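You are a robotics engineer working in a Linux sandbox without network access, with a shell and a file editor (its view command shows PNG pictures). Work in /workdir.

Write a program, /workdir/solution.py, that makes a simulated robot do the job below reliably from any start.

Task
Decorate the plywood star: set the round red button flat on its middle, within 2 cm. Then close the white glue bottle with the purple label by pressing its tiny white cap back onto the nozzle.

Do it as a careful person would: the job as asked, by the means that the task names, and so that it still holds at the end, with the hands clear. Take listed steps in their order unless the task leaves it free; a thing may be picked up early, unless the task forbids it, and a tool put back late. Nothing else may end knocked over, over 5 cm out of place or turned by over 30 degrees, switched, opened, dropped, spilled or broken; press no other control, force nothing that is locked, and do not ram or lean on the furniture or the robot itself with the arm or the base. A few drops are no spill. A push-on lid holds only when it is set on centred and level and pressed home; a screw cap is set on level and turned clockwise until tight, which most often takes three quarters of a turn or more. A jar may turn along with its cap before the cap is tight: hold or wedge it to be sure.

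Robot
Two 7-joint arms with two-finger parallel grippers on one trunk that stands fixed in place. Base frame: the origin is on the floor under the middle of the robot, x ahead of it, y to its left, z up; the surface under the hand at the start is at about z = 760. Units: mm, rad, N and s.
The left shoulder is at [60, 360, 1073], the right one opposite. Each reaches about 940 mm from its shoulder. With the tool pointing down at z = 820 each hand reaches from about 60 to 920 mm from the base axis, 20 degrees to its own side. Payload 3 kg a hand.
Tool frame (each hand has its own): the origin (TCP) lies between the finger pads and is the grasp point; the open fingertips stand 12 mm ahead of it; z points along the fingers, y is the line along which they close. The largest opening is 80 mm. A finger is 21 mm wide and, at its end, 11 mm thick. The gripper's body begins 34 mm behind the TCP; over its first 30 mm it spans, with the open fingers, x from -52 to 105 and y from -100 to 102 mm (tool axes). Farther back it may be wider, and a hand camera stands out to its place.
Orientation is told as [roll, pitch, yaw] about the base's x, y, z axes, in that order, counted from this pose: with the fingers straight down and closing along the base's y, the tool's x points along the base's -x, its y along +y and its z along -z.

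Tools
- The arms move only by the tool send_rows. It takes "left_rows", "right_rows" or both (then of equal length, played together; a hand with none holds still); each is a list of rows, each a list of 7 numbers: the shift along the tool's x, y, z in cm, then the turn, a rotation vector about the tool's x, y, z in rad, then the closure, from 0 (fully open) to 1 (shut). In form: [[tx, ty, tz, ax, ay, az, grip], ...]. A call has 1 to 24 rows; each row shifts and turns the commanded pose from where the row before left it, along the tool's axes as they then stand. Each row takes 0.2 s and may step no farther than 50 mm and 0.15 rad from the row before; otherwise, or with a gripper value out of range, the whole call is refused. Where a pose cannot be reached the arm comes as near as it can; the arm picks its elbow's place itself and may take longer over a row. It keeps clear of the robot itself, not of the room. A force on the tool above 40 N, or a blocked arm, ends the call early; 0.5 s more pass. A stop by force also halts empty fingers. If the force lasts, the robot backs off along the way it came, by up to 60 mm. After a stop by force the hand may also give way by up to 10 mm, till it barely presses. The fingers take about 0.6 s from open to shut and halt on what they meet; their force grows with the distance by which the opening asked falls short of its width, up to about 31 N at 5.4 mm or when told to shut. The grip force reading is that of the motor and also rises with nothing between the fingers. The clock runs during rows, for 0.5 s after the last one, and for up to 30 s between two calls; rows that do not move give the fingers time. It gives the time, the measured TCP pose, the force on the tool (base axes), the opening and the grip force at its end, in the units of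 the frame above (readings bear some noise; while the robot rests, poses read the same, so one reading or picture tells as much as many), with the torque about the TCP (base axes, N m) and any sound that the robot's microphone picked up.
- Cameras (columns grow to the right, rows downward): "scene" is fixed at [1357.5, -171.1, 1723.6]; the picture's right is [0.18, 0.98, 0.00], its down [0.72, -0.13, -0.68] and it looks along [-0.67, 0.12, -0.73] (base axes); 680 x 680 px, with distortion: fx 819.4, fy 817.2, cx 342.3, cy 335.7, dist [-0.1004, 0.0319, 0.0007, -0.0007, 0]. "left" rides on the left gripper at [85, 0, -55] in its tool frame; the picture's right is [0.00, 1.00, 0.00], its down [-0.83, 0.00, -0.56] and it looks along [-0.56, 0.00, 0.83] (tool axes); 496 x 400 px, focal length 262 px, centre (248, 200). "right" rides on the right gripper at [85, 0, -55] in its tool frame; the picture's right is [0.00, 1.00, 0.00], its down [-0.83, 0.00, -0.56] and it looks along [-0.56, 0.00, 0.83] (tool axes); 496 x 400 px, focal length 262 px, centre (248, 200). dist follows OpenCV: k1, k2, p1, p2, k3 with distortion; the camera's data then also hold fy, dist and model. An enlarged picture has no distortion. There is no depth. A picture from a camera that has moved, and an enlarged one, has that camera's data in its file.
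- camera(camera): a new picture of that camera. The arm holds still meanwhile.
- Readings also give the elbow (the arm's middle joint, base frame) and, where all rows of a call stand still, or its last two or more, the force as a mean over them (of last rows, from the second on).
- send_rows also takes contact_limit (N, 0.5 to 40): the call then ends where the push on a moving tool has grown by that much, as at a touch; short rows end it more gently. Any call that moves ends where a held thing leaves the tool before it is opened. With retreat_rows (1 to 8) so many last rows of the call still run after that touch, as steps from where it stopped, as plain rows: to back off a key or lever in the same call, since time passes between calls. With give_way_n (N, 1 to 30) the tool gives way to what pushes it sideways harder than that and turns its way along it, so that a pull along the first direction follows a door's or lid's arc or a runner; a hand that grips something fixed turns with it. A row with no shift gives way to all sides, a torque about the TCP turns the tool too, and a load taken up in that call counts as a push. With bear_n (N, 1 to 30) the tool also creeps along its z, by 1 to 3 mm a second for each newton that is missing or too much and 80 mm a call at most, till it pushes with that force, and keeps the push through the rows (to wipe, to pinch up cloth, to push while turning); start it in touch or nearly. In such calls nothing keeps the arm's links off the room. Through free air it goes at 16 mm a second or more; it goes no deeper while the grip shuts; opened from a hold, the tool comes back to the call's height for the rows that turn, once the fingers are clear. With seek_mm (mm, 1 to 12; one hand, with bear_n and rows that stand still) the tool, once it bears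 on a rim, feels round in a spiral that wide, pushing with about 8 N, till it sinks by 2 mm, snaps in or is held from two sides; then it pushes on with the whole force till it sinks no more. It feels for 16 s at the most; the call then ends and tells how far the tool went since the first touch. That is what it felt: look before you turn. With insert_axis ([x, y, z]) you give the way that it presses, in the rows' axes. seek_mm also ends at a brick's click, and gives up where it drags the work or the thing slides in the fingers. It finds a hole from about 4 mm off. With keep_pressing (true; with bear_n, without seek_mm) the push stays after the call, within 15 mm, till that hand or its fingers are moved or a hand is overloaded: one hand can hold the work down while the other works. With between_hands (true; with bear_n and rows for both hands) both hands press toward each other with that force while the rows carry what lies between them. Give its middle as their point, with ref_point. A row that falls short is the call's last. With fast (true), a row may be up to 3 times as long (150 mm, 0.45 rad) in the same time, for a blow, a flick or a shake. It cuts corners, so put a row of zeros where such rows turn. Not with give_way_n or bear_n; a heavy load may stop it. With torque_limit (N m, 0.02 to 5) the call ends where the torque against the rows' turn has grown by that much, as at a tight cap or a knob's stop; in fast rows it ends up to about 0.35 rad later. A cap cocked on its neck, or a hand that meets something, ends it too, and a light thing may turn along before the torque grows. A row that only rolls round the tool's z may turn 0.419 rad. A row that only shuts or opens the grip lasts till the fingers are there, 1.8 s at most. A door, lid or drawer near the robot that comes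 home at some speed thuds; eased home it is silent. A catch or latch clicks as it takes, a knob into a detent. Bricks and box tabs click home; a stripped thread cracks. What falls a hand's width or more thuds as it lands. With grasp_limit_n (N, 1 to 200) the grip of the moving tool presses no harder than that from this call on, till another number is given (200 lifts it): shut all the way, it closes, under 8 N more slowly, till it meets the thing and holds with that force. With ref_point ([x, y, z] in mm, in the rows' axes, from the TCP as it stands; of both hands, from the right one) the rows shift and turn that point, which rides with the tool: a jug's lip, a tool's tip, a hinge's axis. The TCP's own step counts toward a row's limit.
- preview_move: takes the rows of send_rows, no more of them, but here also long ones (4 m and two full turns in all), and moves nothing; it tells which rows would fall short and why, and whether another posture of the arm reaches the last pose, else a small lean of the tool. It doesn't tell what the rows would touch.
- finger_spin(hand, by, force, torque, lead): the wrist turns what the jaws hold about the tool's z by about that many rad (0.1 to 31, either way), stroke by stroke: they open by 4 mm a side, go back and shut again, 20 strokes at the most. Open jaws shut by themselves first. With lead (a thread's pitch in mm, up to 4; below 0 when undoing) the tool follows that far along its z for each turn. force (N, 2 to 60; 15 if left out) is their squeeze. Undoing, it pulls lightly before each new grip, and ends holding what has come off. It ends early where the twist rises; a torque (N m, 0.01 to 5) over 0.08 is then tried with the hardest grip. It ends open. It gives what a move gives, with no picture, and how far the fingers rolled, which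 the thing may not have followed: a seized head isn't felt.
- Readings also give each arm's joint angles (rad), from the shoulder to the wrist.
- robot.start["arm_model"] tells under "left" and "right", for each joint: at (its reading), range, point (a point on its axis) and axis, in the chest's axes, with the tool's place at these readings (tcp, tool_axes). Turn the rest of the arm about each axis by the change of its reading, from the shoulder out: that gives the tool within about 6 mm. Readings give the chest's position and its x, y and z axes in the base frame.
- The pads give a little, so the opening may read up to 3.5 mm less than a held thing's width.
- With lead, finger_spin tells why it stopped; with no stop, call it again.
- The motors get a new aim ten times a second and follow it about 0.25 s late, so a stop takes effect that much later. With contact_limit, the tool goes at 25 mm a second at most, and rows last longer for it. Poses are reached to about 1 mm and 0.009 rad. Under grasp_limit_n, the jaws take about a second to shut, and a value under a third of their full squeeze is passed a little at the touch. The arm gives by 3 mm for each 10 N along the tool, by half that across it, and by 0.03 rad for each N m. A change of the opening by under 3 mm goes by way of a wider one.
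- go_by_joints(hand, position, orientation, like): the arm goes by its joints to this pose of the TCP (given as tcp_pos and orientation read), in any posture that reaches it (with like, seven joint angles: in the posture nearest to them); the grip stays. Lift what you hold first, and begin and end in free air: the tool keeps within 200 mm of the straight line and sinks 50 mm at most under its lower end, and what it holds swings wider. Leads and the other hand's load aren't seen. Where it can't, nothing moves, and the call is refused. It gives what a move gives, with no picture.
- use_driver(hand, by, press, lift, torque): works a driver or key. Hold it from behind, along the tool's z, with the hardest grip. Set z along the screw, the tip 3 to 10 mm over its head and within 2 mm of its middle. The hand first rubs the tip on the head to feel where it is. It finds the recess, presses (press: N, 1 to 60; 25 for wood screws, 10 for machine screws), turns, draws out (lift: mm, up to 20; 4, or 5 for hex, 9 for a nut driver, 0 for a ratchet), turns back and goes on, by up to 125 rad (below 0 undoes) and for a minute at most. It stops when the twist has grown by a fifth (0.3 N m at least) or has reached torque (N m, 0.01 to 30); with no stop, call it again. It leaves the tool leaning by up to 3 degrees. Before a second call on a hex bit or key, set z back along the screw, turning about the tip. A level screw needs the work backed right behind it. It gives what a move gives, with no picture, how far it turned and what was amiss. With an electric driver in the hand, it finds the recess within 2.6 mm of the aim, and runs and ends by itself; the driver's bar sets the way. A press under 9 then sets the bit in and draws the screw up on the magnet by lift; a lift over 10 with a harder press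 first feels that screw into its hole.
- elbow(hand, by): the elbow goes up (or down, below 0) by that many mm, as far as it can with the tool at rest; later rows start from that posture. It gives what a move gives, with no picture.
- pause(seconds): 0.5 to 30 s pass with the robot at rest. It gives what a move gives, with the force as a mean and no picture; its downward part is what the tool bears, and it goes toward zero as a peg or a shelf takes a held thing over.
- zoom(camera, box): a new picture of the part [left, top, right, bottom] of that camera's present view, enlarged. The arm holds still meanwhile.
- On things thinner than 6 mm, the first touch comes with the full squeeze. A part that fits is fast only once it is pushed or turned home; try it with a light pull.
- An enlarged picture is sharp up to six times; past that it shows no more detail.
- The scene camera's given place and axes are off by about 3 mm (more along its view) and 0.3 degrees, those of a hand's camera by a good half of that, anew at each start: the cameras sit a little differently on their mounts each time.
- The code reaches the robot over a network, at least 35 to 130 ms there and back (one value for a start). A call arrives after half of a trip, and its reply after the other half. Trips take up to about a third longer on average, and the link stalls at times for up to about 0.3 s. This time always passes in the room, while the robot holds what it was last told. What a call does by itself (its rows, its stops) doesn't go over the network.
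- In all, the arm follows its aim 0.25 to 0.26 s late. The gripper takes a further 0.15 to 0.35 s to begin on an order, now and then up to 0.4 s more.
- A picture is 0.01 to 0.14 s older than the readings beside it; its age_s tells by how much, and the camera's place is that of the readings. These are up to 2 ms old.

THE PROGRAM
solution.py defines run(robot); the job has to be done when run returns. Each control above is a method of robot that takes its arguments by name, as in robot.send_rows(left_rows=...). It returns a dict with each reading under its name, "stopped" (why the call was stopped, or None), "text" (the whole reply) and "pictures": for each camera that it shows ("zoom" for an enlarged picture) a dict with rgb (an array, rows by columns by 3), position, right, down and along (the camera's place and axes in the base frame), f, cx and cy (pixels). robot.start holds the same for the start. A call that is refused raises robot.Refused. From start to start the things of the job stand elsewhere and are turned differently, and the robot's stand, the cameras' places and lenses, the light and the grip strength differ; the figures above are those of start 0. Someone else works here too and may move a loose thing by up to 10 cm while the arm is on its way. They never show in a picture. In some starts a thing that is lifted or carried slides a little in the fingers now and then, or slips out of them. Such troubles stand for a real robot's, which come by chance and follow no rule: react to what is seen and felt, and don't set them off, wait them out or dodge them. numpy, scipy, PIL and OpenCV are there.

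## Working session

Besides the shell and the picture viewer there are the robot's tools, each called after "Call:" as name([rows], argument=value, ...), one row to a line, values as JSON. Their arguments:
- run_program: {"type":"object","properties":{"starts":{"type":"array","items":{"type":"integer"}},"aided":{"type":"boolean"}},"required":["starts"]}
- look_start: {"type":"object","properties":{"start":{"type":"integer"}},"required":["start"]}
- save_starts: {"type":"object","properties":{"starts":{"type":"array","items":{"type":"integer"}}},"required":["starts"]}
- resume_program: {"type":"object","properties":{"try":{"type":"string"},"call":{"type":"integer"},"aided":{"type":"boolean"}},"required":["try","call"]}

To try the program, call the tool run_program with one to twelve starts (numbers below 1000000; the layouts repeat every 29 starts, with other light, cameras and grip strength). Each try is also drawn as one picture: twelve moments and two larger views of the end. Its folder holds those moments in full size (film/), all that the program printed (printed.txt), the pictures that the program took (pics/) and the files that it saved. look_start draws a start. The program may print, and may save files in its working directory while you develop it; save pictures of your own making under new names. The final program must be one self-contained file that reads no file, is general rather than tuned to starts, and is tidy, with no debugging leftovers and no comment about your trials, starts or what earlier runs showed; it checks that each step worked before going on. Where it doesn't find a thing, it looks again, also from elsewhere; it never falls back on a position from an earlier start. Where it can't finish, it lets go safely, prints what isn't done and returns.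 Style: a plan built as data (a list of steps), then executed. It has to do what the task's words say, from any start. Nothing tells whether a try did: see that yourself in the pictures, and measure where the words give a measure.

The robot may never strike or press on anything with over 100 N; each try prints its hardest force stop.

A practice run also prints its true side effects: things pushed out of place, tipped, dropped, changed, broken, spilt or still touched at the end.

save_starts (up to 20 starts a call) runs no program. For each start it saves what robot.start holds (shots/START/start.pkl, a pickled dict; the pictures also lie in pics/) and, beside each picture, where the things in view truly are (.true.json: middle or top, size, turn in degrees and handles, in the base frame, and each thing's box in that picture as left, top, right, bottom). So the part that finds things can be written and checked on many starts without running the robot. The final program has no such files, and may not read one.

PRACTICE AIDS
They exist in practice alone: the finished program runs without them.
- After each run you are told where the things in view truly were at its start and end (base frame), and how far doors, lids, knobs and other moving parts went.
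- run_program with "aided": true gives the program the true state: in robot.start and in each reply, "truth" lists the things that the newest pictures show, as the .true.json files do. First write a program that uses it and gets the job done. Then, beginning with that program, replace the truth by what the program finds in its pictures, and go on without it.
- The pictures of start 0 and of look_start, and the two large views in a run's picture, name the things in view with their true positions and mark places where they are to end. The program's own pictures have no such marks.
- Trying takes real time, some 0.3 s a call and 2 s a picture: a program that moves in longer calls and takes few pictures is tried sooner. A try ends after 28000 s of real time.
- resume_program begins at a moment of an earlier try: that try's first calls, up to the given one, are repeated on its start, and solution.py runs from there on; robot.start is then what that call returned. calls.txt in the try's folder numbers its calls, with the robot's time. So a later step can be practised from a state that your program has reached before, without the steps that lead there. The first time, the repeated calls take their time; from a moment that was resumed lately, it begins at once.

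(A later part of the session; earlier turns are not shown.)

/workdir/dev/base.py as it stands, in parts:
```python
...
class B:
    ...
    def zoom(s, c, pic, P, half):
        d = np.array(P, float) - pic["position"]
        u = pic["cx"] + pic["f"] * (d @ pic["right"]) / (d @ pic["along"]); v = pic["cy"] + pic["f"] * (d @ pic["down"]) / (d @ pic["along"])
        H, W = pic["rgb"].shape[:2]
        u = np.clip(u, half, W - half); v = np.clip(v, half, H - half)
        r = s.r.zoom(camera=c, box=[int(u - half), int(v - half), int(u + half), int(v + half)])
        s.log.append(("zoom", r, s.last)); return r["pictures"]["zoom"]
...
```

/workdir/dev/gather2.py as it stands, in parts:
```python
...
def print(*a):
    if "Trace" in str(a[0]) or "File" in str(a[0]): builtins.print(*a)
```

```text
truly, at the start (base frame, mm): button middle [480.0, -187.0, 762.0], turned 95.0 degrees; plywood star middle [731.0, 32.0, 763.0], turned -102.0 degrees; glue bottle middle [719.0, 129.0, 823.0], turned 60.0 degrees; press crank middle [680.0, -454.0, 848.0], turned to 0.0 degrees (shut 0.0, open 1080.0); postal scale tare button middle [751.0, -255.0, 779.0], slid to -0.0 (shut 0.0, open 2.0); elf right thigh middle [616.0, 279.0, 763.0], turned to 0.0 degrees (shut 0.0, open 40.0); elf right lower leg middle [561.0, 254.0, 763.0], turned to 0.0 degrees (shut 0.0, open 45.0); gift tag middle [675.0, -285.0, 761.0], turned -94.0 degrees; stud pot lid middle [572.0, -189.0, 764.0], turned -90.0 degrees; cutting mat middle [550.0, 250.0, 761.0], turned -90.0 degrees; embossing folder middle [584.0, -430.0, 822.0], turned to -0.0 degrees (shut 0.0, open 100.0); press bed middle [595.0, -430.0, 816.0], slid to 0.0 (shut 0.0, open 172.0); gift tag middle [570.0, -285.0, 761.0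], turned -84.0 degrees; elf right forearm middle [698.0, 242.0, 763.0], turned to 0.0 degrees (shut 0.0, open 80.0); elf left thigh middle [595.0, 351.0, 763.0], turned to -0.0 degrees (shut 0.0, open -40.0); elf left lower leg middle [530.0, 349.0, 763.0], turned to -0.0 degrees (shut 0.0, open -45.0)
truly, at the end (base frame, mm): button middle [728.0, 29.0, 767.0], turned 97.0 degrees; plywood star middle [731.0, 32.0, 763.0], turned -102.0 degrees; glue bottle middle [714.0, 125.0, 823.0], turned 67.0 degrees; embossing folder middle [584.0, -430.0, 822.0], turned to -0.0 degrees (shut 0.0, open 100.0); press bed middle [595.0, -430.0, 816.0], slid to 0.0 (shut 0.0, open 172.0); ball stylus middle [426.0, 558.0, 767.0], turned -128.0 degrees; eraser middle [360.0, -540.0, 766.0], turned -20.0 degrees; pencil middle [295.0, -430.0, 764.0], turned -82.0 degrees; press crank middle [680.0, -454.0, 848.0], turned to 0.0 degrees (shut 0.0, open 1080.0); elf left lower leg middle [530.0, 349.0, 763.0], turned to -0.0 degrees (shut 0.0, open -45.0); elf left thigh middle [595.0, 351.0, 763.0], turned to -0.0 degrees (shut 0.0, open -40.0); embossing press middle [680.0, -430.0, 818.0], turned -90.0 degrees; gift tag middle [570.0, -285.0, 761.0], turned -84.0 degrees; elf left forearm middle [654.0, 436.0, 763.0], turned to -0.0 degrees (shut 0.0, open -80.0); cutting mat middle [550.0, 250.0, 761.0], turned -90.0 degrees; elf right lower leg middle [561.0, 254.0, 763.0], turned to 0.0 degrees (shut 0.0, open 45.0)
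truly, parts that move: press crank turns from 0 (shut) to 1080 (open) degrees: 0 at the start, 0 to 0 on the way, 0 at the end; postal scale tare button slides from 0 (shut) to 2 (open) mm: -0 at the start, -0 to -0 on the way, -0 at the end; elf right thigh turns from 0 (shut) to 40 (open) degrees: 0 at the start, 0 to 0 on the way, 0 at the end; elf right lower leg turns from 0 (shut) to 45 (open) degrees: 0 at the start, 0 to 0 on the way, 0 at the end; embossing folder turns from 0 (shut) to 100 (open) degrees: -0 at the start, -0 to -0 on the way, -0 at the end; press bed slides from 0 (shut) to 172 (open) mm: 0 at the start, 0 to 0 on the way, 0 at the end; elf right forearm turns from 0 (shut) to 80 (open) degrees: 0 at the start, 0 to 0 on the way, 0 at the end; elf left thigh turns from 0 (shut) to -40 (open) degrees: -0 at the start, -0 to -0 on the way, -0 at the end
Could not pick up the button: the fingers missed the button.
Could not set the button on the star: stopped in row 10 (right hand): the held thing left the tool; the commanded pose is now the measured one.
Could not pick up the button: stopped in row 3 (right hand): the held thing left the tool; the commanded pose is now the measured one.
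Could not bring the cap over the nozzle: the cap is not in the fingers.
Could not pick up the cap: the cap has to be laid down and taken again.
Could not bring the cap over the nozzle: stopped in row 10 (left hand): the held thing left the tool; the commanded pose is now the measured one.
The button lies on the star.
The glue bottle is closed.

start 139: the program ran to its end; ended at 228 s after 141 calls; force stops 0; side effects: none; picture: runs/036_start139/film.png
truly, at the start (base frame, mm): button middle [694.0, -140.0, 762.0], turned -49.0 degrees; plywood star middle [734.0, -42.0, 763.0], turned -97.0 degrees; glue bottle middle [719.0, 129.0, 823.0], turned 60.0 degrees; embossing folder middle [584.0, -430.0, 822.0], turned to -0.0 degrees (shut 0.0, open 100.0); press crank middle [680.0, -454.0, 848.0], turned to 0.0 degrees (shut 0.0, open 1080.0); press bed middle [595.0, -430.0, 816.0], slid to 0.0 (shut 0.0, open 172.0); gift tag middle [570.0, -285.0, 761.0], turned -84.0 degrees; stud pot lid middle [572.0, -189.0, 764.0], turned -90.0 degrees; cutting mat middle [550.0, 250.0, 761.0], turned -90.0 degrees; elf right lower leg middle [561.0, 254.0, 763.0], turned to 0.0 degrees (shut 0.0, open 45.0); gift tag middle [675.0, -285.0, 761.0], turned -94.0 degrees; embossing press middle [680.0, -430.0, 818.0], turned -90.0 degrees; postal scale tare button middle [751.0, -255.0, 779.0], slid to -0.0 (shut 0.0, open 2.0); white card middle [559.0, 106.0, 762.0]; pick-up tool middle [562.0, 90.0, 768.0], turned -20.0 degrees; stud pot middle [522.0, -134.0, 769.0], turned -90.0 degrees
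truly, at the end (base frame, mm): button middle [730.0, -41.0, 767.0], turned -49.0 degrees; plywood star middle [734.0, -42.0, 763.0], turned -97.0 degrees; glue bottle middle [718.0, 130.0, 823.0], turned 60.0 degrees; embossing folder middle [584.0, -430.0, 822.0], turned to -0.0 degrees (shut 0.0, open 100.0); press bed middle [595.0, -430.0, 816.0], slid to 0.0 (shut 0.0, open 172.0); ball stylus middle [426.0, 558.0, 767.0], turned -128.0 degrees; eraser middle [360.0, -540.0, 766.0], turned -20.0 degrees; pencil middle [295.0, -430.0, 764.0], turned -82.0 degrees; elf left lower leg middle [530.0, 349.0, 763.0], turned to -0.0 degrees (shut 0.0, open -45.0); press crank middle [680.0, -454.0, 848.0], turned to 0.0 degrees (shut 0.0, open 1080.0); elf left thigh middle [595.0, 351.0, 763.0], turned to -0.0 degrees (shut 0.0, open -40.0); embossing press middle [680.0, -430.0, 818.0], turned -90.0 degrees; elf left forearm middle [654.0, 436.0, 763.0], turned to -0.0 degrees (shut 0.0, open -80.0); gift tag middle [570.0, -285.0, 761.0], turned -84.0 degrees; cutting mat middle [550.0, 250.0, 761.0], turned -90.0 degrees; elf right lower leg middle [561.0, 254.0, 763.0], turned to 0.0 degrees (shut 0.0, open 45.0)
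truly, parts that move: embossing folder turns from 0 (shut) to 100 (open) degrees: -0 at the start, -0 to -0 on the way, -0 at the end; press crank turns from 0 (shut) to 1080 (open) degrees: 0 at the start, 0 to 0 on the way, 0 at the end; press bed slides from 0 (shut) to 172 (open) mm: 0 at the start, 0 to 0 on the way, 0 at the end; elf right lower leg turns from 0 (shut) to 45 (open) degrees: 0 at the start, 0 to 0 on the way, 0 at the end; postal scale tare button slides from 0 (shut) to 2 (open) mm: -0 at the start, -0 to -0 on the way, -0 at the end; elf left lower leg turns from 0 (shut) to -45 (open) degrees: -0 at the start, -0 to -0 on the way, -0 at the end; elf left thigh turns from 0 (shut) to -40 (open) degrees: -0 at the start, -0 to -0 on the way, -0 at the end; elf left forearm turns from 0 (shut) to -80 (open) degrees: -0 at the start, -0 to -0 on the way, -0 at the end
The button lies on the star.
The glue bottle is closed.

start 140: the program ran to its end; ended at 244 s after 144 calls; force stops 0; side effects: none; picture: runs/036_start140/film.png
truly, at the start (base frame, mm): button middle [508.0, -232.0, 762.0], turned -42.0 degrees; plywood star middle [703.0, -38.0, 763.0], turned 99.0 degrees; glue bottle middle [719.0, 129.0, 823.0], turned 60.0 degrees; cutting mat middle [550.0, 250.0, 761.0], turned -90.0 degrees; elf right lower leg middle [561.0, 254.0, 763.0], turned to 0.0 degrees (shut 0.0, open 45.0); stud pot middle [522.0, -134.0, 769.0], turned -90.0 degrees; elf left lower leg middle [530.0, 349.0, 763.0], turned to -0.0 degrees (shut 0.0, open -45.0); stud pot lid middle [572.0, -189.0, 764.0], turned -90.0 degrees; elf right thigh middle [616.0, 279.0, 763.0], turned to 0.0 degrees (shut 0.0, open 40.0);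 white card middle [559.0, 106.0, 762.0]; elf left thigh middle [595.0, 351.0, 763.0], turned to -0.0 degrees (shut 0.0, open -40.0); pick-up tool middle [562.0, 90.0, 768.0], turned -20.0 degrees; tweezers leaf middle [558.0, -23.0, 767.0], turned to -0.0 degrees (shut 0.0, open 5.0); tweezers middle [558.0, -14.0, 767.0], turned -35.0 degrees; gift tag middle [570.0, -285.0, 761.0], turned -84.0 degrees; pick-up tool cap middle [544.0, 40.0, 768.0], turned -20.0 degrees
truly, at the end (base frame, mm): button middle [708.0, -37.0, 767.0], turned -42.0 degrees; plywood star middle [703.0, -38.0, 763.0], turned 99.0 degrees; glue bottle middle [716.0, 129.0, 823.0], turned 61.0 degrees; embossing folder middle [584.0, -430.0, 822.0], turned to -0.0 degrees (shut 0.0, open 100.0); press bed middle [595.0, -430.0, 816.0], slid to 0.0 (shut 0.0, open 172.0); eraser middle [360.0, -540.0, 766.0], turned -20.0 degrees; ball stylus middle [426.0, 558.0, 767.0], turned -128.0 degrees; pencil middle [295.0, -430.0, 764.0], turned -82.0 degrees; press crank middle [680.0, -454.0, 848.0], turned to 0.0 degrees (shut 0.0, open 1080.0); elf left lower leg middle [530.0, 349.0, 763.0], turned to -0.0 degrees (shut 0.0, open -45.0); elf left thigh middle [595.0, 351.0, 763.0], turned to -0.0 degrees (shut 0.0, open -40.0); embossing press middle [680.0, -430.0, 818.0], turned -90.0 degrees; gift tag middle [570.0, -285.0, 761.0], turned -84.0 degrees; elf left forearm middle [654.0, 436.0, 763.0], turned to -0.0 degrees (shut 0.0, open -80.0); cutting mat middle [550.0, 250.0, 761.0], turned -90.0 degrees; elf right lower leg middle [561.0, 254.0, 763.0], turned to 0.0 degrees (shut 0.0, open 45.0)
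truly, parts that move: elf right lower leg turns from 0 (shut) to 45 (open) degrees: 0 at the start, 0 to 0 on the way, 0 at the end; elf left lower leg turns from 0 (shut) to -45 (open) degrees: -0 at the start, -0 to -0 on the way, -0 at the end; elf right thigh turns from 0 (shut) to 40 (open) degrees: 0 at the start, 0 to 0 on the way, 0 at the end; elf left thigh turns from 0 (shut) to -40 (open) degrees: -0 at the start, -0 to -0 on the way, -0 at the end; tweezers leaf turns from 0 (shut) to 5 (open) degrees: -0 at the start, -0 to -0 on the way, -0 at the end; elf left forearm turns from 0 (shut) to -80 (open) degrees: -0 at the start, -0 to -0 on the way, -0 at the end; postal scale tare button slides from 0 (shut) to 2 (open) mm: -0 at the start, -0 to -0 on the way, -0 at the end; embossing folder turns from 0 (shut) to 100 (open) degrees: -0 at the start, -0 to -0 on the way, -0 at the end
The button lies on the star.
The glue bottle is closed.

start 141: the program ran to its end; ended at 250 s after 160 calls; force stops 0; side effects: none; picture: runs/036_start141/film.png
truly, at the start (base frame, mm): button middle [524.0, -177.0, 762.0], turned -88.0 degrees; plywood star middle [722.0, 10.0, 763.0], turned 6.0 degrees; glue bottle middle [719.0, 179.0, 823.0], turned 60.0 degrees; stud pot middle [522.0, -84.0, 769.0], turned -90.0 degrees; stud pot lid middle [572.0, -139.0, 764.0], turned -90.0 degrees; cutting mat middle [550.0, 300.0, 761.0], turned -90.0 degrees; elf right lower leg middle [561.0, 304.0, 763.0], turned to 0.0 degrees (shut 0.0, open 45.0); gift tag middle [570.0, -235.0, 761.0], turned -84.0 degrees; elf left lower leg middle [530.0, 399.0, 763.0], turned to -0.0 degrees (shut 0.0, open -45.0); white card middle [559.0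, 156.0, 762.0]; pick-up tool middle [562.0, 140.0, 768.0], turned -20.0 degrees; embossing folder middle [584.0, -380.0, 822.0], turned to -0.0 degrees (shut 0.0, open 100.0); elf right thigh middle [616.0, 329.0, 763.0], turned to 0.0 degrees (shut 0.0, open 40.0); press bed middle [595.0, -380.0, 816.0], slid to 0.0 (shut 0.0, open 172.0); elf left thigh middle [595.0, 401.0, 763.0], turned to -0.0 degrees (shut 0.0, open -40.0); tweezers leaf middle [558.0, 27.0, 767.0], turned to -0.0 degrees (shut 0.0, open 5.0)
truly, at the end (base frame, mm): button middle [722.0, 7.0, 767.0], turned -98.0 degrees; plywood star middle [722.0, 10.0, 763.0], turned 6.0 degrees; glue bottle middle [720.0, 178.0, 823.0], turned 59.0 degrees; embossing folder middle [584.0, -380.0, 822.0], turned to -0.0 degrees (shut 0.0, open 100.0); press bed middle [595.0, -380.0, 816.0], slid to 0.0 (shut 0.0, open 172.0); eraser middle [360.0, -490.0, 766.0], turned -20.0 degrees; elf left lower leg middle [530.0, 399.0, 763.0], turned to -0.0 degrees (shut 0.0, open -45.0); press crank middle [680.0, -404.0, 848.0], turned to 0.0 degrees (shut 0.0, open 1080.0); pencil middle [295.0, -380.0, 764.0], turned -82.0 degrees; elf left thigh middle [595.0, 401.0, 763.0], turned to -0.0 degrees (shut 0.0, open -40.0); cutting mat middle [550.0, 300.0, 761.0], turned -90.0 degrees; elf right lower leg middle [561.0, 304.0, 763.0], turned to 0.0 degrees (shut 0.0, open 45.0); elf right thigh middle [616.0, 329.0, 763.0], turned to 0.0 degrees (shut 0.0, open 40.0); embossing press middle [680.0, -380.0, 818.0], turned -90.0 degrees; elf left forearm middle [654.0, 486.0, 763.0], turned to -0.0 degrees (shut 0.0, open -80.0); gift tag middle [570.0, -235.0, 761.0], turned -84.0 degrees
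truly, parts that move: elf right lower leg turns from 0 (shut) to 45 (open) degrees: 0 at the start, 0 to 0 on the way, 0 at the end; elf left lower leg turns from 0 (shut) to -45 (open) degrees: -0 at the start, -0 to -0 on the way, -0 at the end; embossing folder turns from 0 (shut) to 100 (open) degrees: -0 at the start, -0 to -0 on the way, -0 at the end; elf right thigh turns from 0 (shut) to 40 (open) degrees: 0 at the start, 0 to 0 on the way, 0 at the end; press bed slides from 0 (shut) to 172 (open) mm: 0 at the start, 0 to 0 on the way, 0 at the end; elf left thigh turns from 0 (shut) to -40 (open) degrees: -0 at the start, -0 to -0 on the way, -0 at the end; tweezers leaf turns from 0 (shut) to 5 (open) degrees: -0 at the start, -0 to -0 on the way, -0 at the end; elf left forearm turns from 0 (shut) to -80 (open) degrees: -0 at the start, -0 to -0 on the way, -0 at the end
The button lies on the star.
The glue bottle is closed.

start 142: the program ran to its end; ended at 250 s after 154 calls; force stops 0; side effects: none; picture: runs/036_start142/film.png
truly, at the start (base frame, mm): button middle [429.0, -261.0, 762.0], turned -110.0 degrees; plywood star middle [677.0, -29.0, 763.0], turned -36.0 degrees; glue bottle middle [669.0, 129.0, 823.0], turned 60.0 degrees; embossing folder middle [534.0, -430.0, 822.0], turned to -0.0 degrees (shut 0.0, open 100.0); press crank middle [630.0, -453.0, 848.0], turned to 0.0 degrees (shut 0.0, open 1080.0); press bed middle [545.0, -430.0, 816.0], slid to 0.0 (shut 0.0, open 172.0); stud pot lid middle [522.0, -189.0, 764.0], turned -90.0 degrees; gift tag middle [520.0, -285.0, 761.0], turned -84.0 degrees; elf right thigh middle [566.0, 279.0, 763.0], turned to 0.0 degrees (shut 0.0, open 40.0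); gift tag middle [625.0, -285.0, 761.0], turned -94.0 degrees; elf right forearm middle [648.0, 242.0, 763.0], turned to 0.0 degrees (shut 0.0, open 80.0); elf right lower leg middle [511.0, 254.0, 763.0], turned to 0.0 degrees (shut 0.0, open 45.0); postal scale tare button middle [701.0, -255.0, 779.0], slid to -0.0 (shut 0.0, open 2.0); elf left thigh middle [545.0, 351.0, 763.0], turned to -0.0 degrees (shut 0.0, open -40.0); cutting mat middle [500.0, 250.0, 761.0], turned -90.0 degrees; elf right upper arm middle [681.0, 287.0, 763.0], turned to 0.0 degrees (shut 0.0, open 60.0)
truly, at the end (base frame, mm): button middle [677.0, -31.0, 767.0], turned -119.0 degrees; plywood star middle [677.0, -29.0, 763.0], turned -36.0 degrees; glue bottle middle [668.0, 132.0, 823.0], turned 60.0 degrees; embossing folder middle [534.0, -430.0, 822.0], turned to -0.0 degrees (shut 0.0, open 100.0); press bed middle [545.0, -430.0, 816.0], slid to 0.0 (shut 0.0, open 172.0); press crank middle [630.0, -453.0, 848.0], turned to 0.0 degrees (shut 0.0, open 1080.0); elf left lower leg middle [480.0, 349.0, 763.0], turned to -0.0 degrees (shut 0.0, open -45.0); ball stylus middle [376.0, 558.0, 767.0], turned -128.0 degrees; elf left thigh middle [545.0, 351.0, 763.0], turned to -0.0 degrees (shut 0.0, open -40.0); eraser middle [310.0, -540.0, 766.0], turned -20.0 degrees; embossing press middle [630.0, -430.0, 818.0], turned -90.0 degrees; elf left forearm middle [604.0, 436.0, 763.0], turned to -0.0 degrees (shut 0.0, open -80.0); pencil middle [245.0, -430.0, 764.0], turned -82.0 degrees; gift tag middle [520.0, -285.0, 761.0], turned -84.0 degrees; elf right lower leg middle [511.0, 254.0, 763.0], turned to 0.0 degrees (shut 0.0, open 45.0); cutting mat middle [500.0, 250.0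, 761.0], turned -90.0 degrees
truly, parts that move: embossing folder turns from 0 (shut) to 100 (open) degrees: -0 at the start, -0 to -0 on the way, -0 at the end; press crank turns from 0 (shut) to 1080 (open) degrees: 0 at the start, 0 to 0 on the way, 0 at the end; press bed slides from 0 (shut) to 172 (open) mm: 0 at the start, 0 to 0 on the way, 0 at the end; elf right thigh turns from 0 (shut) to 40 (open) degrees: 0 at the start, 0 to 0 on the way, 0 at the end; elf right forearm turns from 0 (shut) to 80 (open) degrees: 0 at the start, 0 to 0 on the way, 0 at the end; elf right lower leg turns from 0 (shut) to 45 (open) degrees: 0 at the start, 0 to 0 on the way, 0 at the end; postal scale tare button slides from 0 (shut) to 2 (open) mm: -0 at the start, -0 to -0 on the way, -0 at the end; elf left thigh turns from 0 (shut) to -40 (open) degrees: -0 at the start, -0 to -0 on the way, -0 at the end
The button lies on the star.
The glue bottle is closed.

start 143: the program ran to its end; ended at 685 s after 401 calls; force stops 0; side effects: none; picture: runs/036_start143/film.png
truly, at the start (base frame, mm): button middle [692.0, -236.0, 762.0], turned 72.0 degrees; plywood star middle [731.0, -84.0, 763.0], turned 94.0 degrees; glue bottle middle [769.0, 79.0, 823.0], turned 60.0 degrees; cutting mat middle [600.0, 200.0, 761.0], turned -90.0 degrees; elf right lower leg middle [611.0, 204.0, 763.0], turned to 0.0 degrees (shut 0.0, open 45.0); stud pot middle [572.0, -184.0, 769.0], turned -90.0 degrees; stud pot lid middle [622.0, -239.0, 764.0], turned -90.0 degrees; elf left lower leg middle [580.0, 299.0, 763.0], turned to -0.0 degrees (shut 0.0, open -45.0); elf right thigh middle [666.0, 229.0, 763.0], turned to 0.0 degrees (shut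 0.0, open 40.0); elf left thigh middle [645.0, 301.0, 763.0], turned to -0.0 degrees (shut 0.0, open -40.0); gift tag middle [620.0, -335.0, 761.0], turned -84.0 degrees; white card middle [609.0, 56.0, 762.0]; pick-up tool middle [612.0, 40.0, 768.0], turned -20.0 degrees; tweezers leaf middle [608.0, -73.0, 767.0], turned to -0.0 degrees (shut 0.0, open 5.0); tweezers middle [608.0, -64.0, 767.0], turned -35.0 degrees; elf right forearm middle [748.0, 192.0, 763.0], turned to 0.0 degrees (shut 0.0, open 80.0)
truly, at the end (base frame, mm): button middle [738.0, -83.0, 767.0], turned 72.0 degrees; plywood star middle [731.0, -84.0, 763.0], turned 94.0 degrees; glue bottle middle [767.0, 79.0, 823.0], turned 69.0 degrees; ball stylus middle [476.0, 508.0, 767.0], turned -128.0 degrees; pencil middle [345.0, -480.0, 764.0], turned -82.0 degrees; embossing folder middle [634.0, -480.0, 822.0], turned to -0.0 degrees (shut 0.0, open 100.0); eraser middle [410.0, -590.0, 766.0], turned -20.0 degrees; press bed middle [645.0, -480.0, 816.0], slid to 0.0 (shut 0.0, open 172.0); rhinestone middle [588.0, 594.0, 764.0], turned -10.0 degrees; elf left lower leg middle [580.0, 299.0, 763.0], turned to -0.0 degrees (shut 0.0, open -45.0); gift tag middle [620.0, -335.0, 761.0], turned -84.0 degrees; press crank middle [730.0, -504.0, 848.0], turned to 0.0 degrees (shut 0.0, open 1080.0); gem tray middle [570.0, 630.0, 764.0], turned -86.0 degrees; rhinestone middle [589.0, 618.0, 764.0], turned -50.0 degrees; elf left thigh middle [645.0, 301.0, 763.0], turned to -0.0 degrees (shut 0.0, open -40.0); embossing press middle [730.0, -480.0, 818.0], turned -90.0 degrees
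truly, parts that move: elf right lower leg turns from 0 (shut) to 45 (open) degrees: 0 at the start, 0 to 0 on the way, 0 at the end; elf left lower leg turns from 0 (shut) to -45 (open) degrees: -0 at the start, -0 to -0 on the way, -0 at the end; elf right thigh turns from 0 (shut) to 40 (open) degrees: 0 at the start, 0 to 0 on the way, 0 at the end; elf left thigh turns from 0 (shut) to -40 (open) degrees: -0 at the start, -0 to -0 on the way, -0 at the end; tweezers leaf turns from 0 (shut) to 5 (open) degrees: -0 at the start, -0 to -0 on the way, -0 at the end; elf right forearm turns from 0 (shut) to 80 (open) degrees: 0 at the start, 0 to 0 on the way, 0 at the end; embossing folder turns from 0 (shut) to 100 (open) degrees: -0 at the start, -0 to -0 on the way, -0 at the end; press bed slides from 0 (shut) to 172 (open) mm: 0 at the start, 0 to 0 on the way, 0 at the end
Could not bring the cap over the nozzle: the cap is not in the fingers.
Could not pick up the cap: the cap has to be laid down and taken again.
Could not lay down a badly held cap: stopped in row 3 (left hand): the held thing left the tool; the commanded pose is now the measured one.
Could not bring the cap over the nozzle: stopped in row 4 (left hand): the held thing left the tool; the commanded pose is now the measured one.
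Could not pick up the cap: what looked like the cap does not look so from close by.
The button lies on the star.
The glue bottle is closed.
```

```bash
cd /workdir && ls runs/036_start136 runs/036_start136/pics | head -80; sed -n 1,60p runs/036_start136/calls.txt | cut -c1-260; cat dev/ends.py; cat runs/036_start136/pics/$(ls runs/036_start136/pics | grep json | tail -2 | head -1)
```

```text
runs/036_start136:
calls.txt
film
film.png
pics
printed.txt
solution.py

runs/036_start136/pics:
000_left.json
000_left.png
000_right.json
000_right.png
000_scene.json
000_scene.png
004_right.json
004_right.png
008_right.json
008_right.png
010_right.json
010_right.png
012_right.json
012_right.png
015_right.json
015_right.png
018_right.json
018_right.png
020_right.json
020_right.png
023_right.json
023_right.png
027_zoom.json
027_zoom.png
031_zoom.json
031_zoom.png
052_right.json
052_right.png
055_zoom.json
055_zoom.png
059_zoom.json
059_zoom.png
078_zoom.json
078_zoom.png
088_zoom.json
088_zoom.png
093_left.json
093_left.png
098_left.json
098_left.png
100_left.json
100_left.png
102_left.json
102_left.png
105_zoom.json
105_zoom.png
109_zoom.json
109_zoom.png
113_zoom.json
113_zoom.png
117_zoom.json
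117_zoom.png
128_zoom.json
128_zoom.png
134_zoom.json
134_zoom.png
159_right.json
159_right.png
162_zoom.json
162_zoom.png
168_zoom.json
168_zoom.png
169_zoom.json
169_zoom.png
172_zoom.json
172_zoom.png
173_zoom.json
173_zoom.png
192_right.json
192_right.png
193_zoom.json
1 5.5 s send_rows
2 7.5 s send_rows
3 7.6 s camera
4 9.6 s send_rows
5 10.6 s send_rows
6 10.7 s camera
7 11.8 s send_rows
8 11.9 s camera
9 13.3 s send_rows
10 13.4 s camera
11 18.6 s send_rows
12 18.7 s camera
13 20.3 s send_rows
14 21.4 s send_rows
15 21.5 s camera
16 22.6 s send_rows
17 22.7 s camera
18 23.9 s send_rows
19 24.0 s camera
20 28.4 s send_rows
21 30.1 s send_rows
22 30.2 s zoom
23 33.5 s send_rows
24 38.4 s send_rows
25 38.5 s zoom
26 39.4 s send_rows
27 40.2 s send_rows
28 41.0 s send_rows
29 41.9 s send_rows
30 42.9 s send_rows
31 43.7 s send_rows
32 45.5 s send_rows
33 48.1 s send_rows
34 51.1 s send_rows
35 51.9 s send_rows
36 53.4 s send_rows
37 54.7 s send_rows
38 55.5 s send_rows
39 56.3 s send_rows
40 59.4 s send_rows
41 62.4 s send_rows
42 62.5 s camera
43 64.4 s send_rows
44 65.6 s send_rows
45 65.7 s zoom
46 68.2 s send_rows
47 73.0 s send_rows
48 73.2 s zoom
49 74.0 s send_rows
50 74.8 s send_rows
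51 75.7 s send_rows
52 76.5 s send_rows
53 77.3 s send_rows
54 78.1 s send_rows
55 80.0 s send_rows
56 82.6 s send_rows
57 85.2 s send_rows
58 86.1 s send_rows
59 88.1 s send_rows
60 89.3 s send_rows
import sys,glob,pickle,cv2,numpy as np,re
ims=[]
for d in sorted(glob.glob('/workdir/runs/%s*'%sys.argv[1])):
    L=pickle.load(open(d+'/log.pkl','rb'))
    c=[e for e in L if e['tag']=='cap_height']
    b=[e for e in L if e['tag']=='check_button']
    tiles=[cv2.resize(x[-1]['pic']['rgb'],(200,200),interpolation=cv2.INTER_AREA) if x else np.zeros((200,200,3),np.uint8) for x in (c,b)]
    t=np.vstack(tiles).copy(); cv2.putText(t,d.split('start')[1],(3,14),0,0.5,(255,255,0),1); ims.append(t)
    n=open(d+'/notes.txt').read()
    print(d[-8:], 'snaps',n.count('heard snap'),'thuds',n.count('thud'), re.findall(r'cap_height (\S+)',n), 'setbacks',n.count('SETBACK'))
while len(ims)%6: ims.append(np.zeros_like(ims[0]))
cv2.imwrite('/tmp/s.png',np.vstack([np.hstack(ims[i:i+6]) for i in range(0,len(ims),6)])[...,::-1])
{"position": [637.5, 100.4, 985.6], "right": [0.2964, 0.955, 0.0064], "down": [0.7886, -0.2485, 0.5625], "along": [0.5389, -0.1617, -0.8267], "f": 466.2, "cx": 250.7, "cy": 245.3, "age_s": 0.019}
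```

```bash
cd /workdir && cat > dev/ends2.py <<'EOF'
import sys,glob,json,cv2,numpy as np,os
ims=[]
for d in sorted(glob.glob('/workdir/runs/%s*'%sys.argv[1])):
    P=sorted(glob.glob(d+'/pics/*.png'))
    names=[os.path.basename(p) for p in P]
    # last zoom right after a right picture = cap check; last zoom = button check
    k=max(i for i in range(1,len(P)) if 'zoom' in names[i] and 'right' in names[i-1])
    tiles=[cv2.resize(cv2.imread(p),(250,250),interpolation=cv2.INTER_AREA) for p in (P[k],P[-1])]
    t=np.vstack(tiles).copy(); cv2.putText(t,d.split('start')[1],(3,14),0,0.5,(0,255,255),1); ims.append(t)
    print(d[-8:],names[k],names[-1])
while len(ims)%6: ims.append(np.zeros_like(ims[0]))
cv2.imwrite('/tmp/s.png',np.vstack([np.hstack(ims[i:i+6]) for i in range(0,len(ims),6)]))
EOF
python3 dev/ends2.py 036; grep -v -E "send_rows$|camera$|zoom$" runs/036_start136/calls.txt | head; cat runs/036_start136/printed.txt
python3 - <<'EOF'
import cv2,numpy as np
d='/workdir/runs/036_start136/pics/'
a=[cv2.resize(cv2.imread(d+n+'.png'),(400,400)) for n in ('027_zoom','031_zoom','055_zoom','059_zoom')]
cv2.imwrite('/tmp/t.png',np.hstack(a))
EOF
```

```text
start132 155_zoom.png 176_zoom.png
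start133 169_zoom.png 190_zoom.png
start134 153_zoom.png 174_zoom.png
start135 327_zoom.png 371_zoom.png
start136 193_zoom.png 213_zoom.png
start137 226_zoom.png 246_zoom.png
start138 370_zoom.png 389_zoom.png
start139 146_zoom.png 167_zoom.png
start140 152_zoom.png 173_zoom.png
start141 168_zoom.png 188_zoom.png
start142 162_zoom.png 183_zoom.png
start143 373_zoom.png 448_zoom.png
Could not pick up the button: the fingers missed the button.
The button lies on the star.
The glue bottle is closed.
```

View /tmp/s.png

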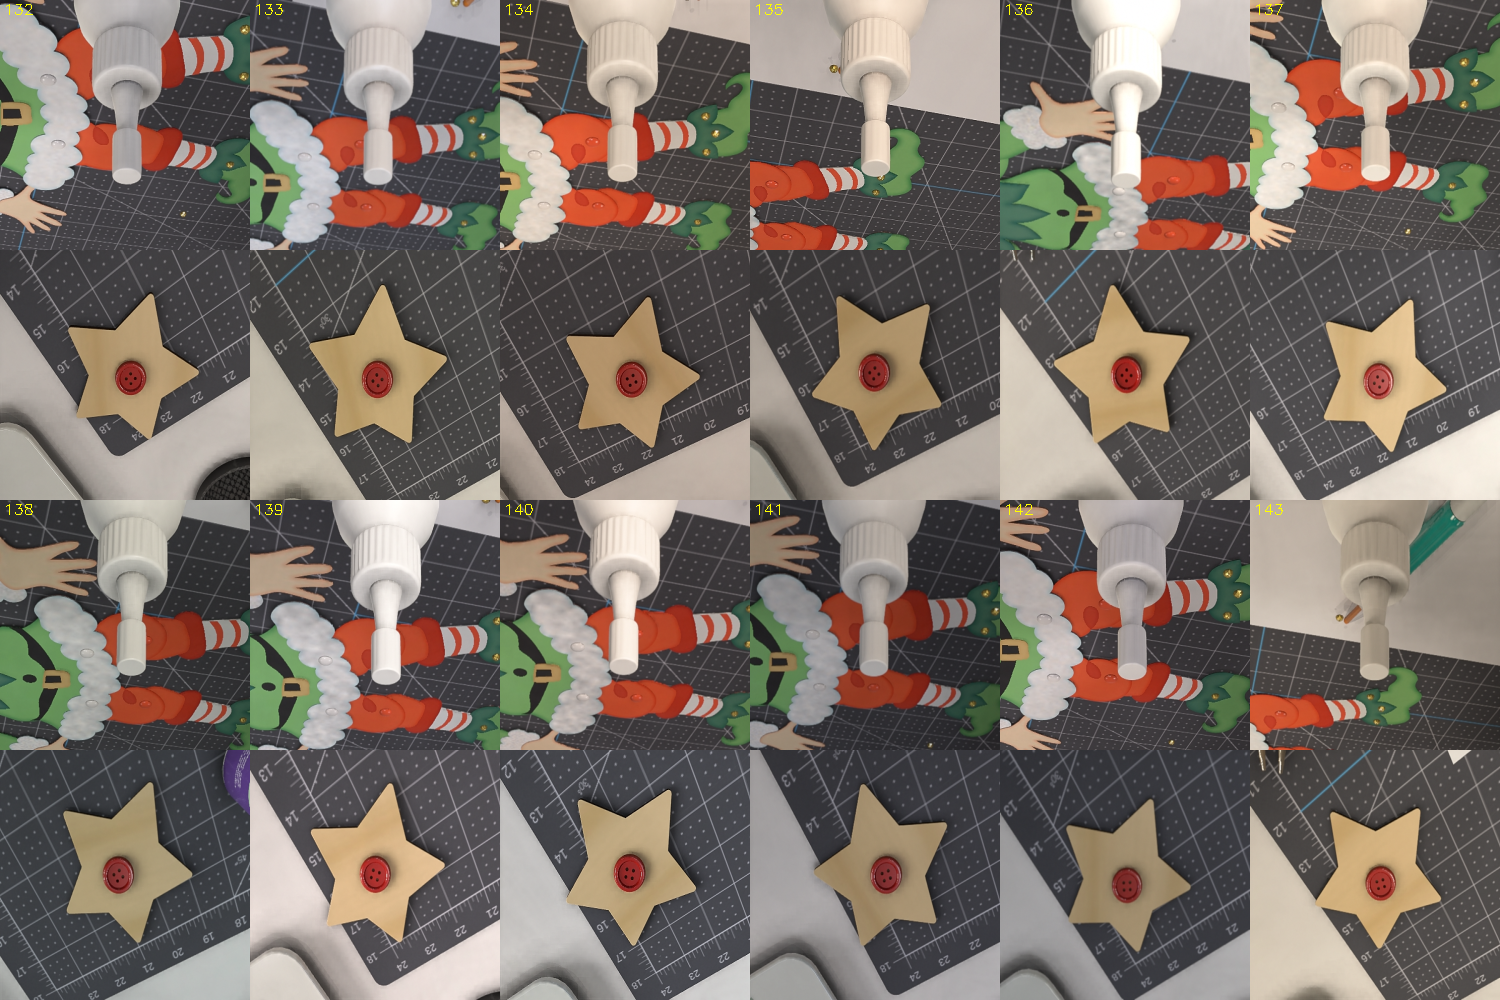

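View /tmp/t.png

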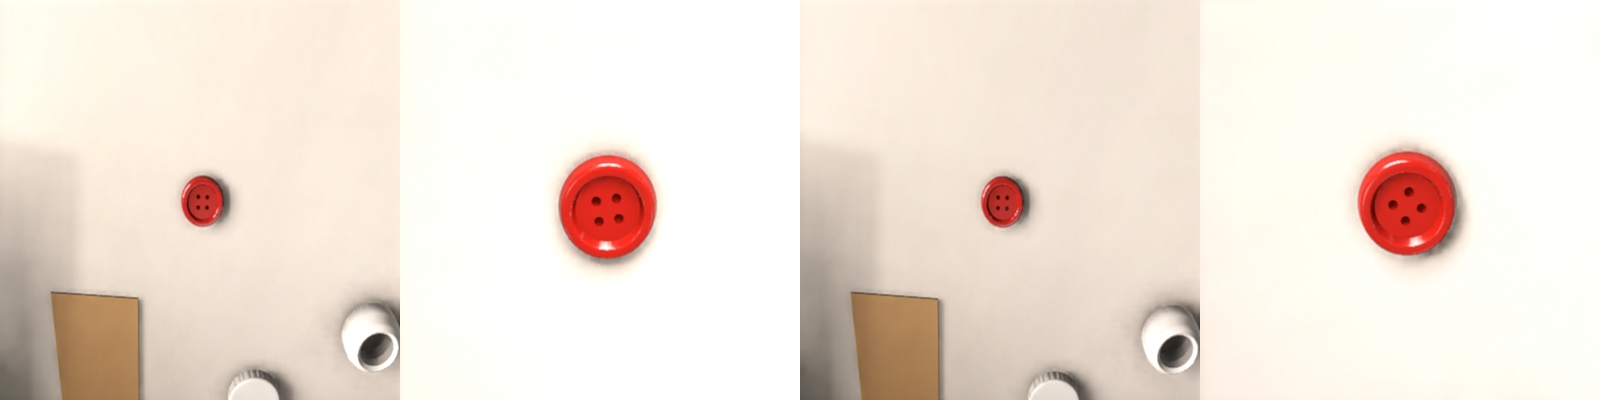

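```bash
cd /workdir && for d in runs/036*; do echo -n "${d: -3}: "; ls $d/pics | grep png | tail -12 | sed 's/.png//; s/^[0-9]*_//' | tr '\n' ' '; echo; done
python3 - <<'EOF'
import cv2,numpy as np,glob,os
P=[p for p in sorted(glob.glob('/workdir/runs/036_start138/pics/*zoom.png'))][:6]
print([os.path.basename(p) for p in P])
cv2.imwrite('/tmp/t.png',np.hstack([cv2.resize(cv2.imread(p),(280,280)) for p in P]))
EOF
cmp solution.py runs/036_start143/solution.py && echo same-as-tested
```

```text
132: zoom zoom zoom right zoom zoom zoom right zoom zoom zoom zoom 
133: zoom zoom zoom right zoom zoom zoom right zoom zoom zoom zoom 
134: zoom zoom zoom right zoom zoom zoom right zoom zoom zoom zoom 
135: right zoom zoom right zoom zoom zoom zoom zoom zoom zoom zoom 
136: zoom right zoom zoom zoom zoom zoom right zoom zoom zoom zoom 
137: left left zoom right zoom zoom zoom right zoom zoom zoom zoom 
138: zoom zoom zoom right zoom zoom zoom right zoom zoom zoom zoom 
139: zoom right zoom zoom zoom zoom zoom right zoom zoom zoom zoom 
140: zoom zoom zoom right zoom zoom zoom right zoom zoom zoom zoom 
141: zoom zoom zoom zoom zoom zoom zoom right zoom zoom zoom zoom 
142: zoom right zoom zoom zoom zoom zoom right zoom zoom zoom zoom 
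143: zoom zoom zoom zoom zoom zoom zoom zoom zoom zoom zoom zoom 
['026_zoom.png', '030_zoom.png', '058_zoom.png', '062_zoom.png', '078_zoom.png', '095_zoom.png']
same-as-tested
```

View /tmp/t.png

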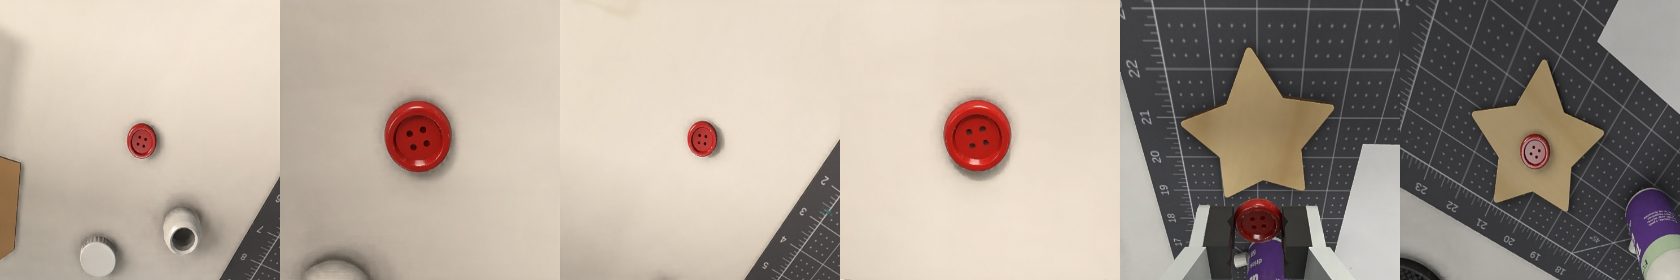

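View /workdir/runs/036_start143/film.png

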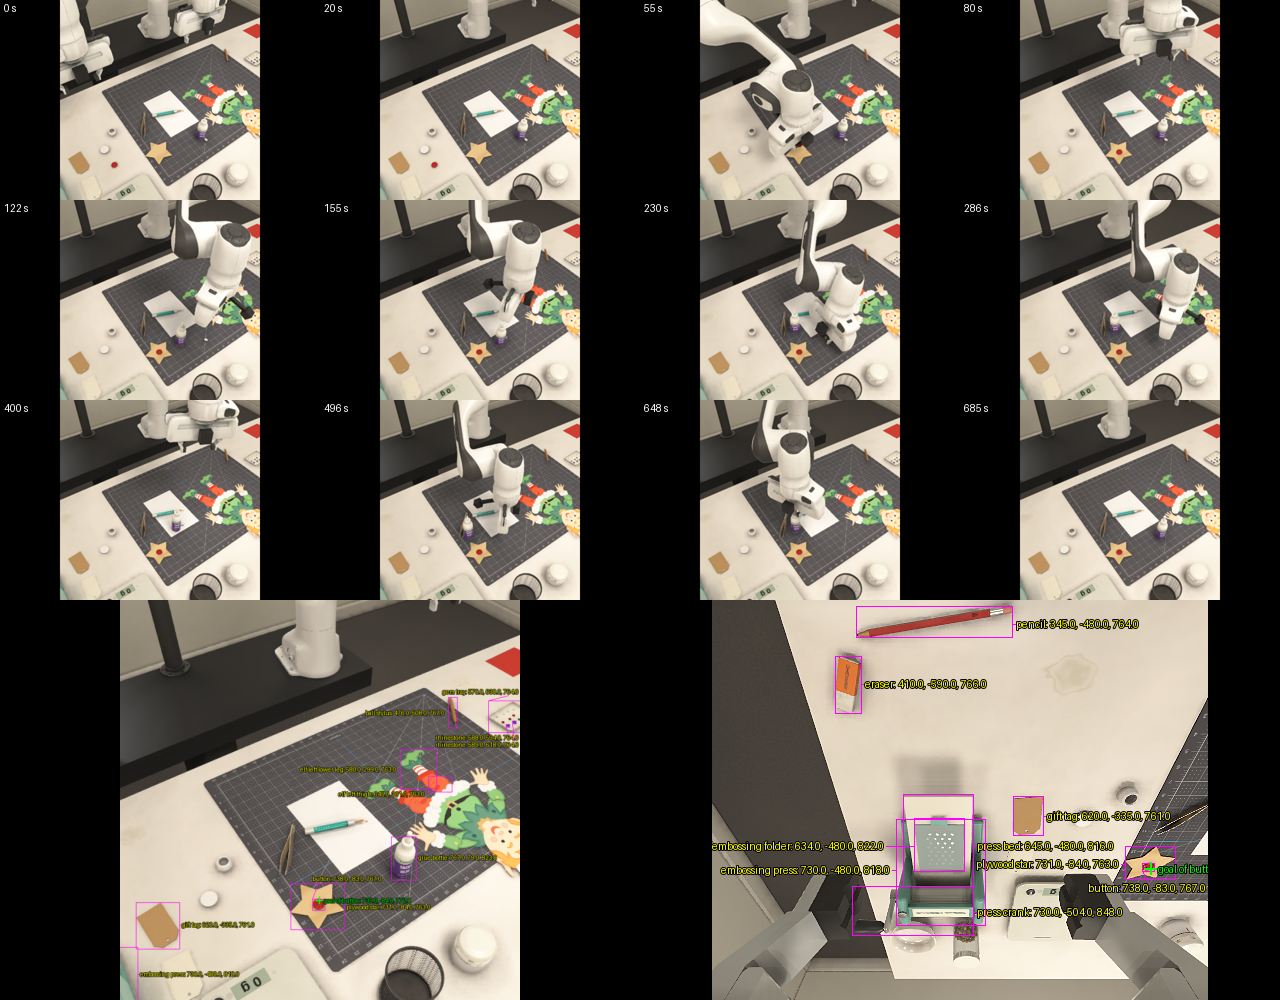

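```bash
cd /workdir && python3 - <<'EOF'
import cv2,numpy as np,glob
ims=[]
for d in sorted(glob.glob('runs/036*')):
    im=cv2.imread(sorted(glob.glob(d+'/pics/*.png'))[-2]); h,w=im.shape[:2]
    t=cv2.resize(im[h//4:,w//4:3*w//4],(250,375),interpolation=cv2.INTER_CUBIC); cv2.putText(t,d[-3:],(3,14),0,0.5,(0,255,255),1); ims.append(t)
cv2.imwrite('/tmp/s.png',np.vstack([np.hstack(ims[:6]),np.hstack(ims[6:])]))
EOF
```

```text
(no output)
```

View /tmp/s.png

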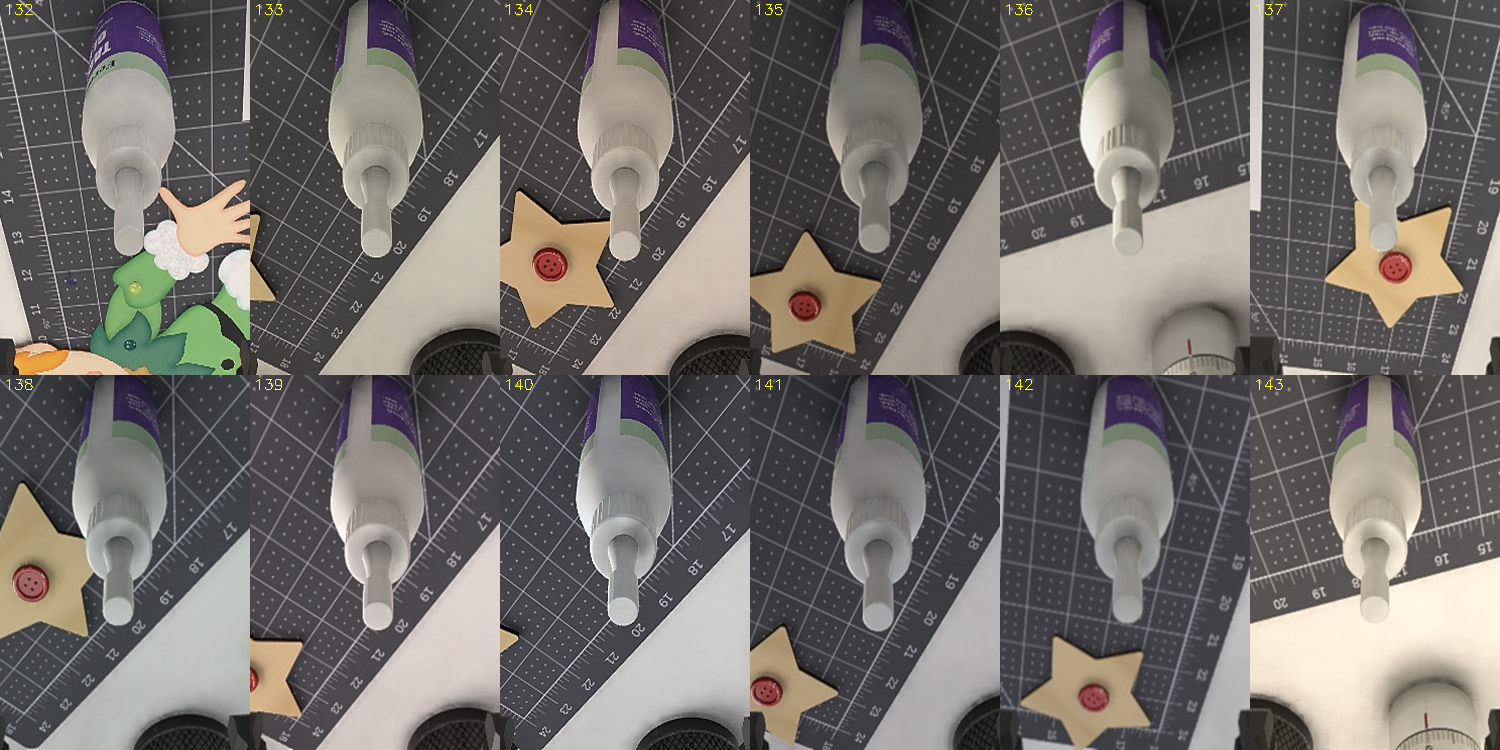

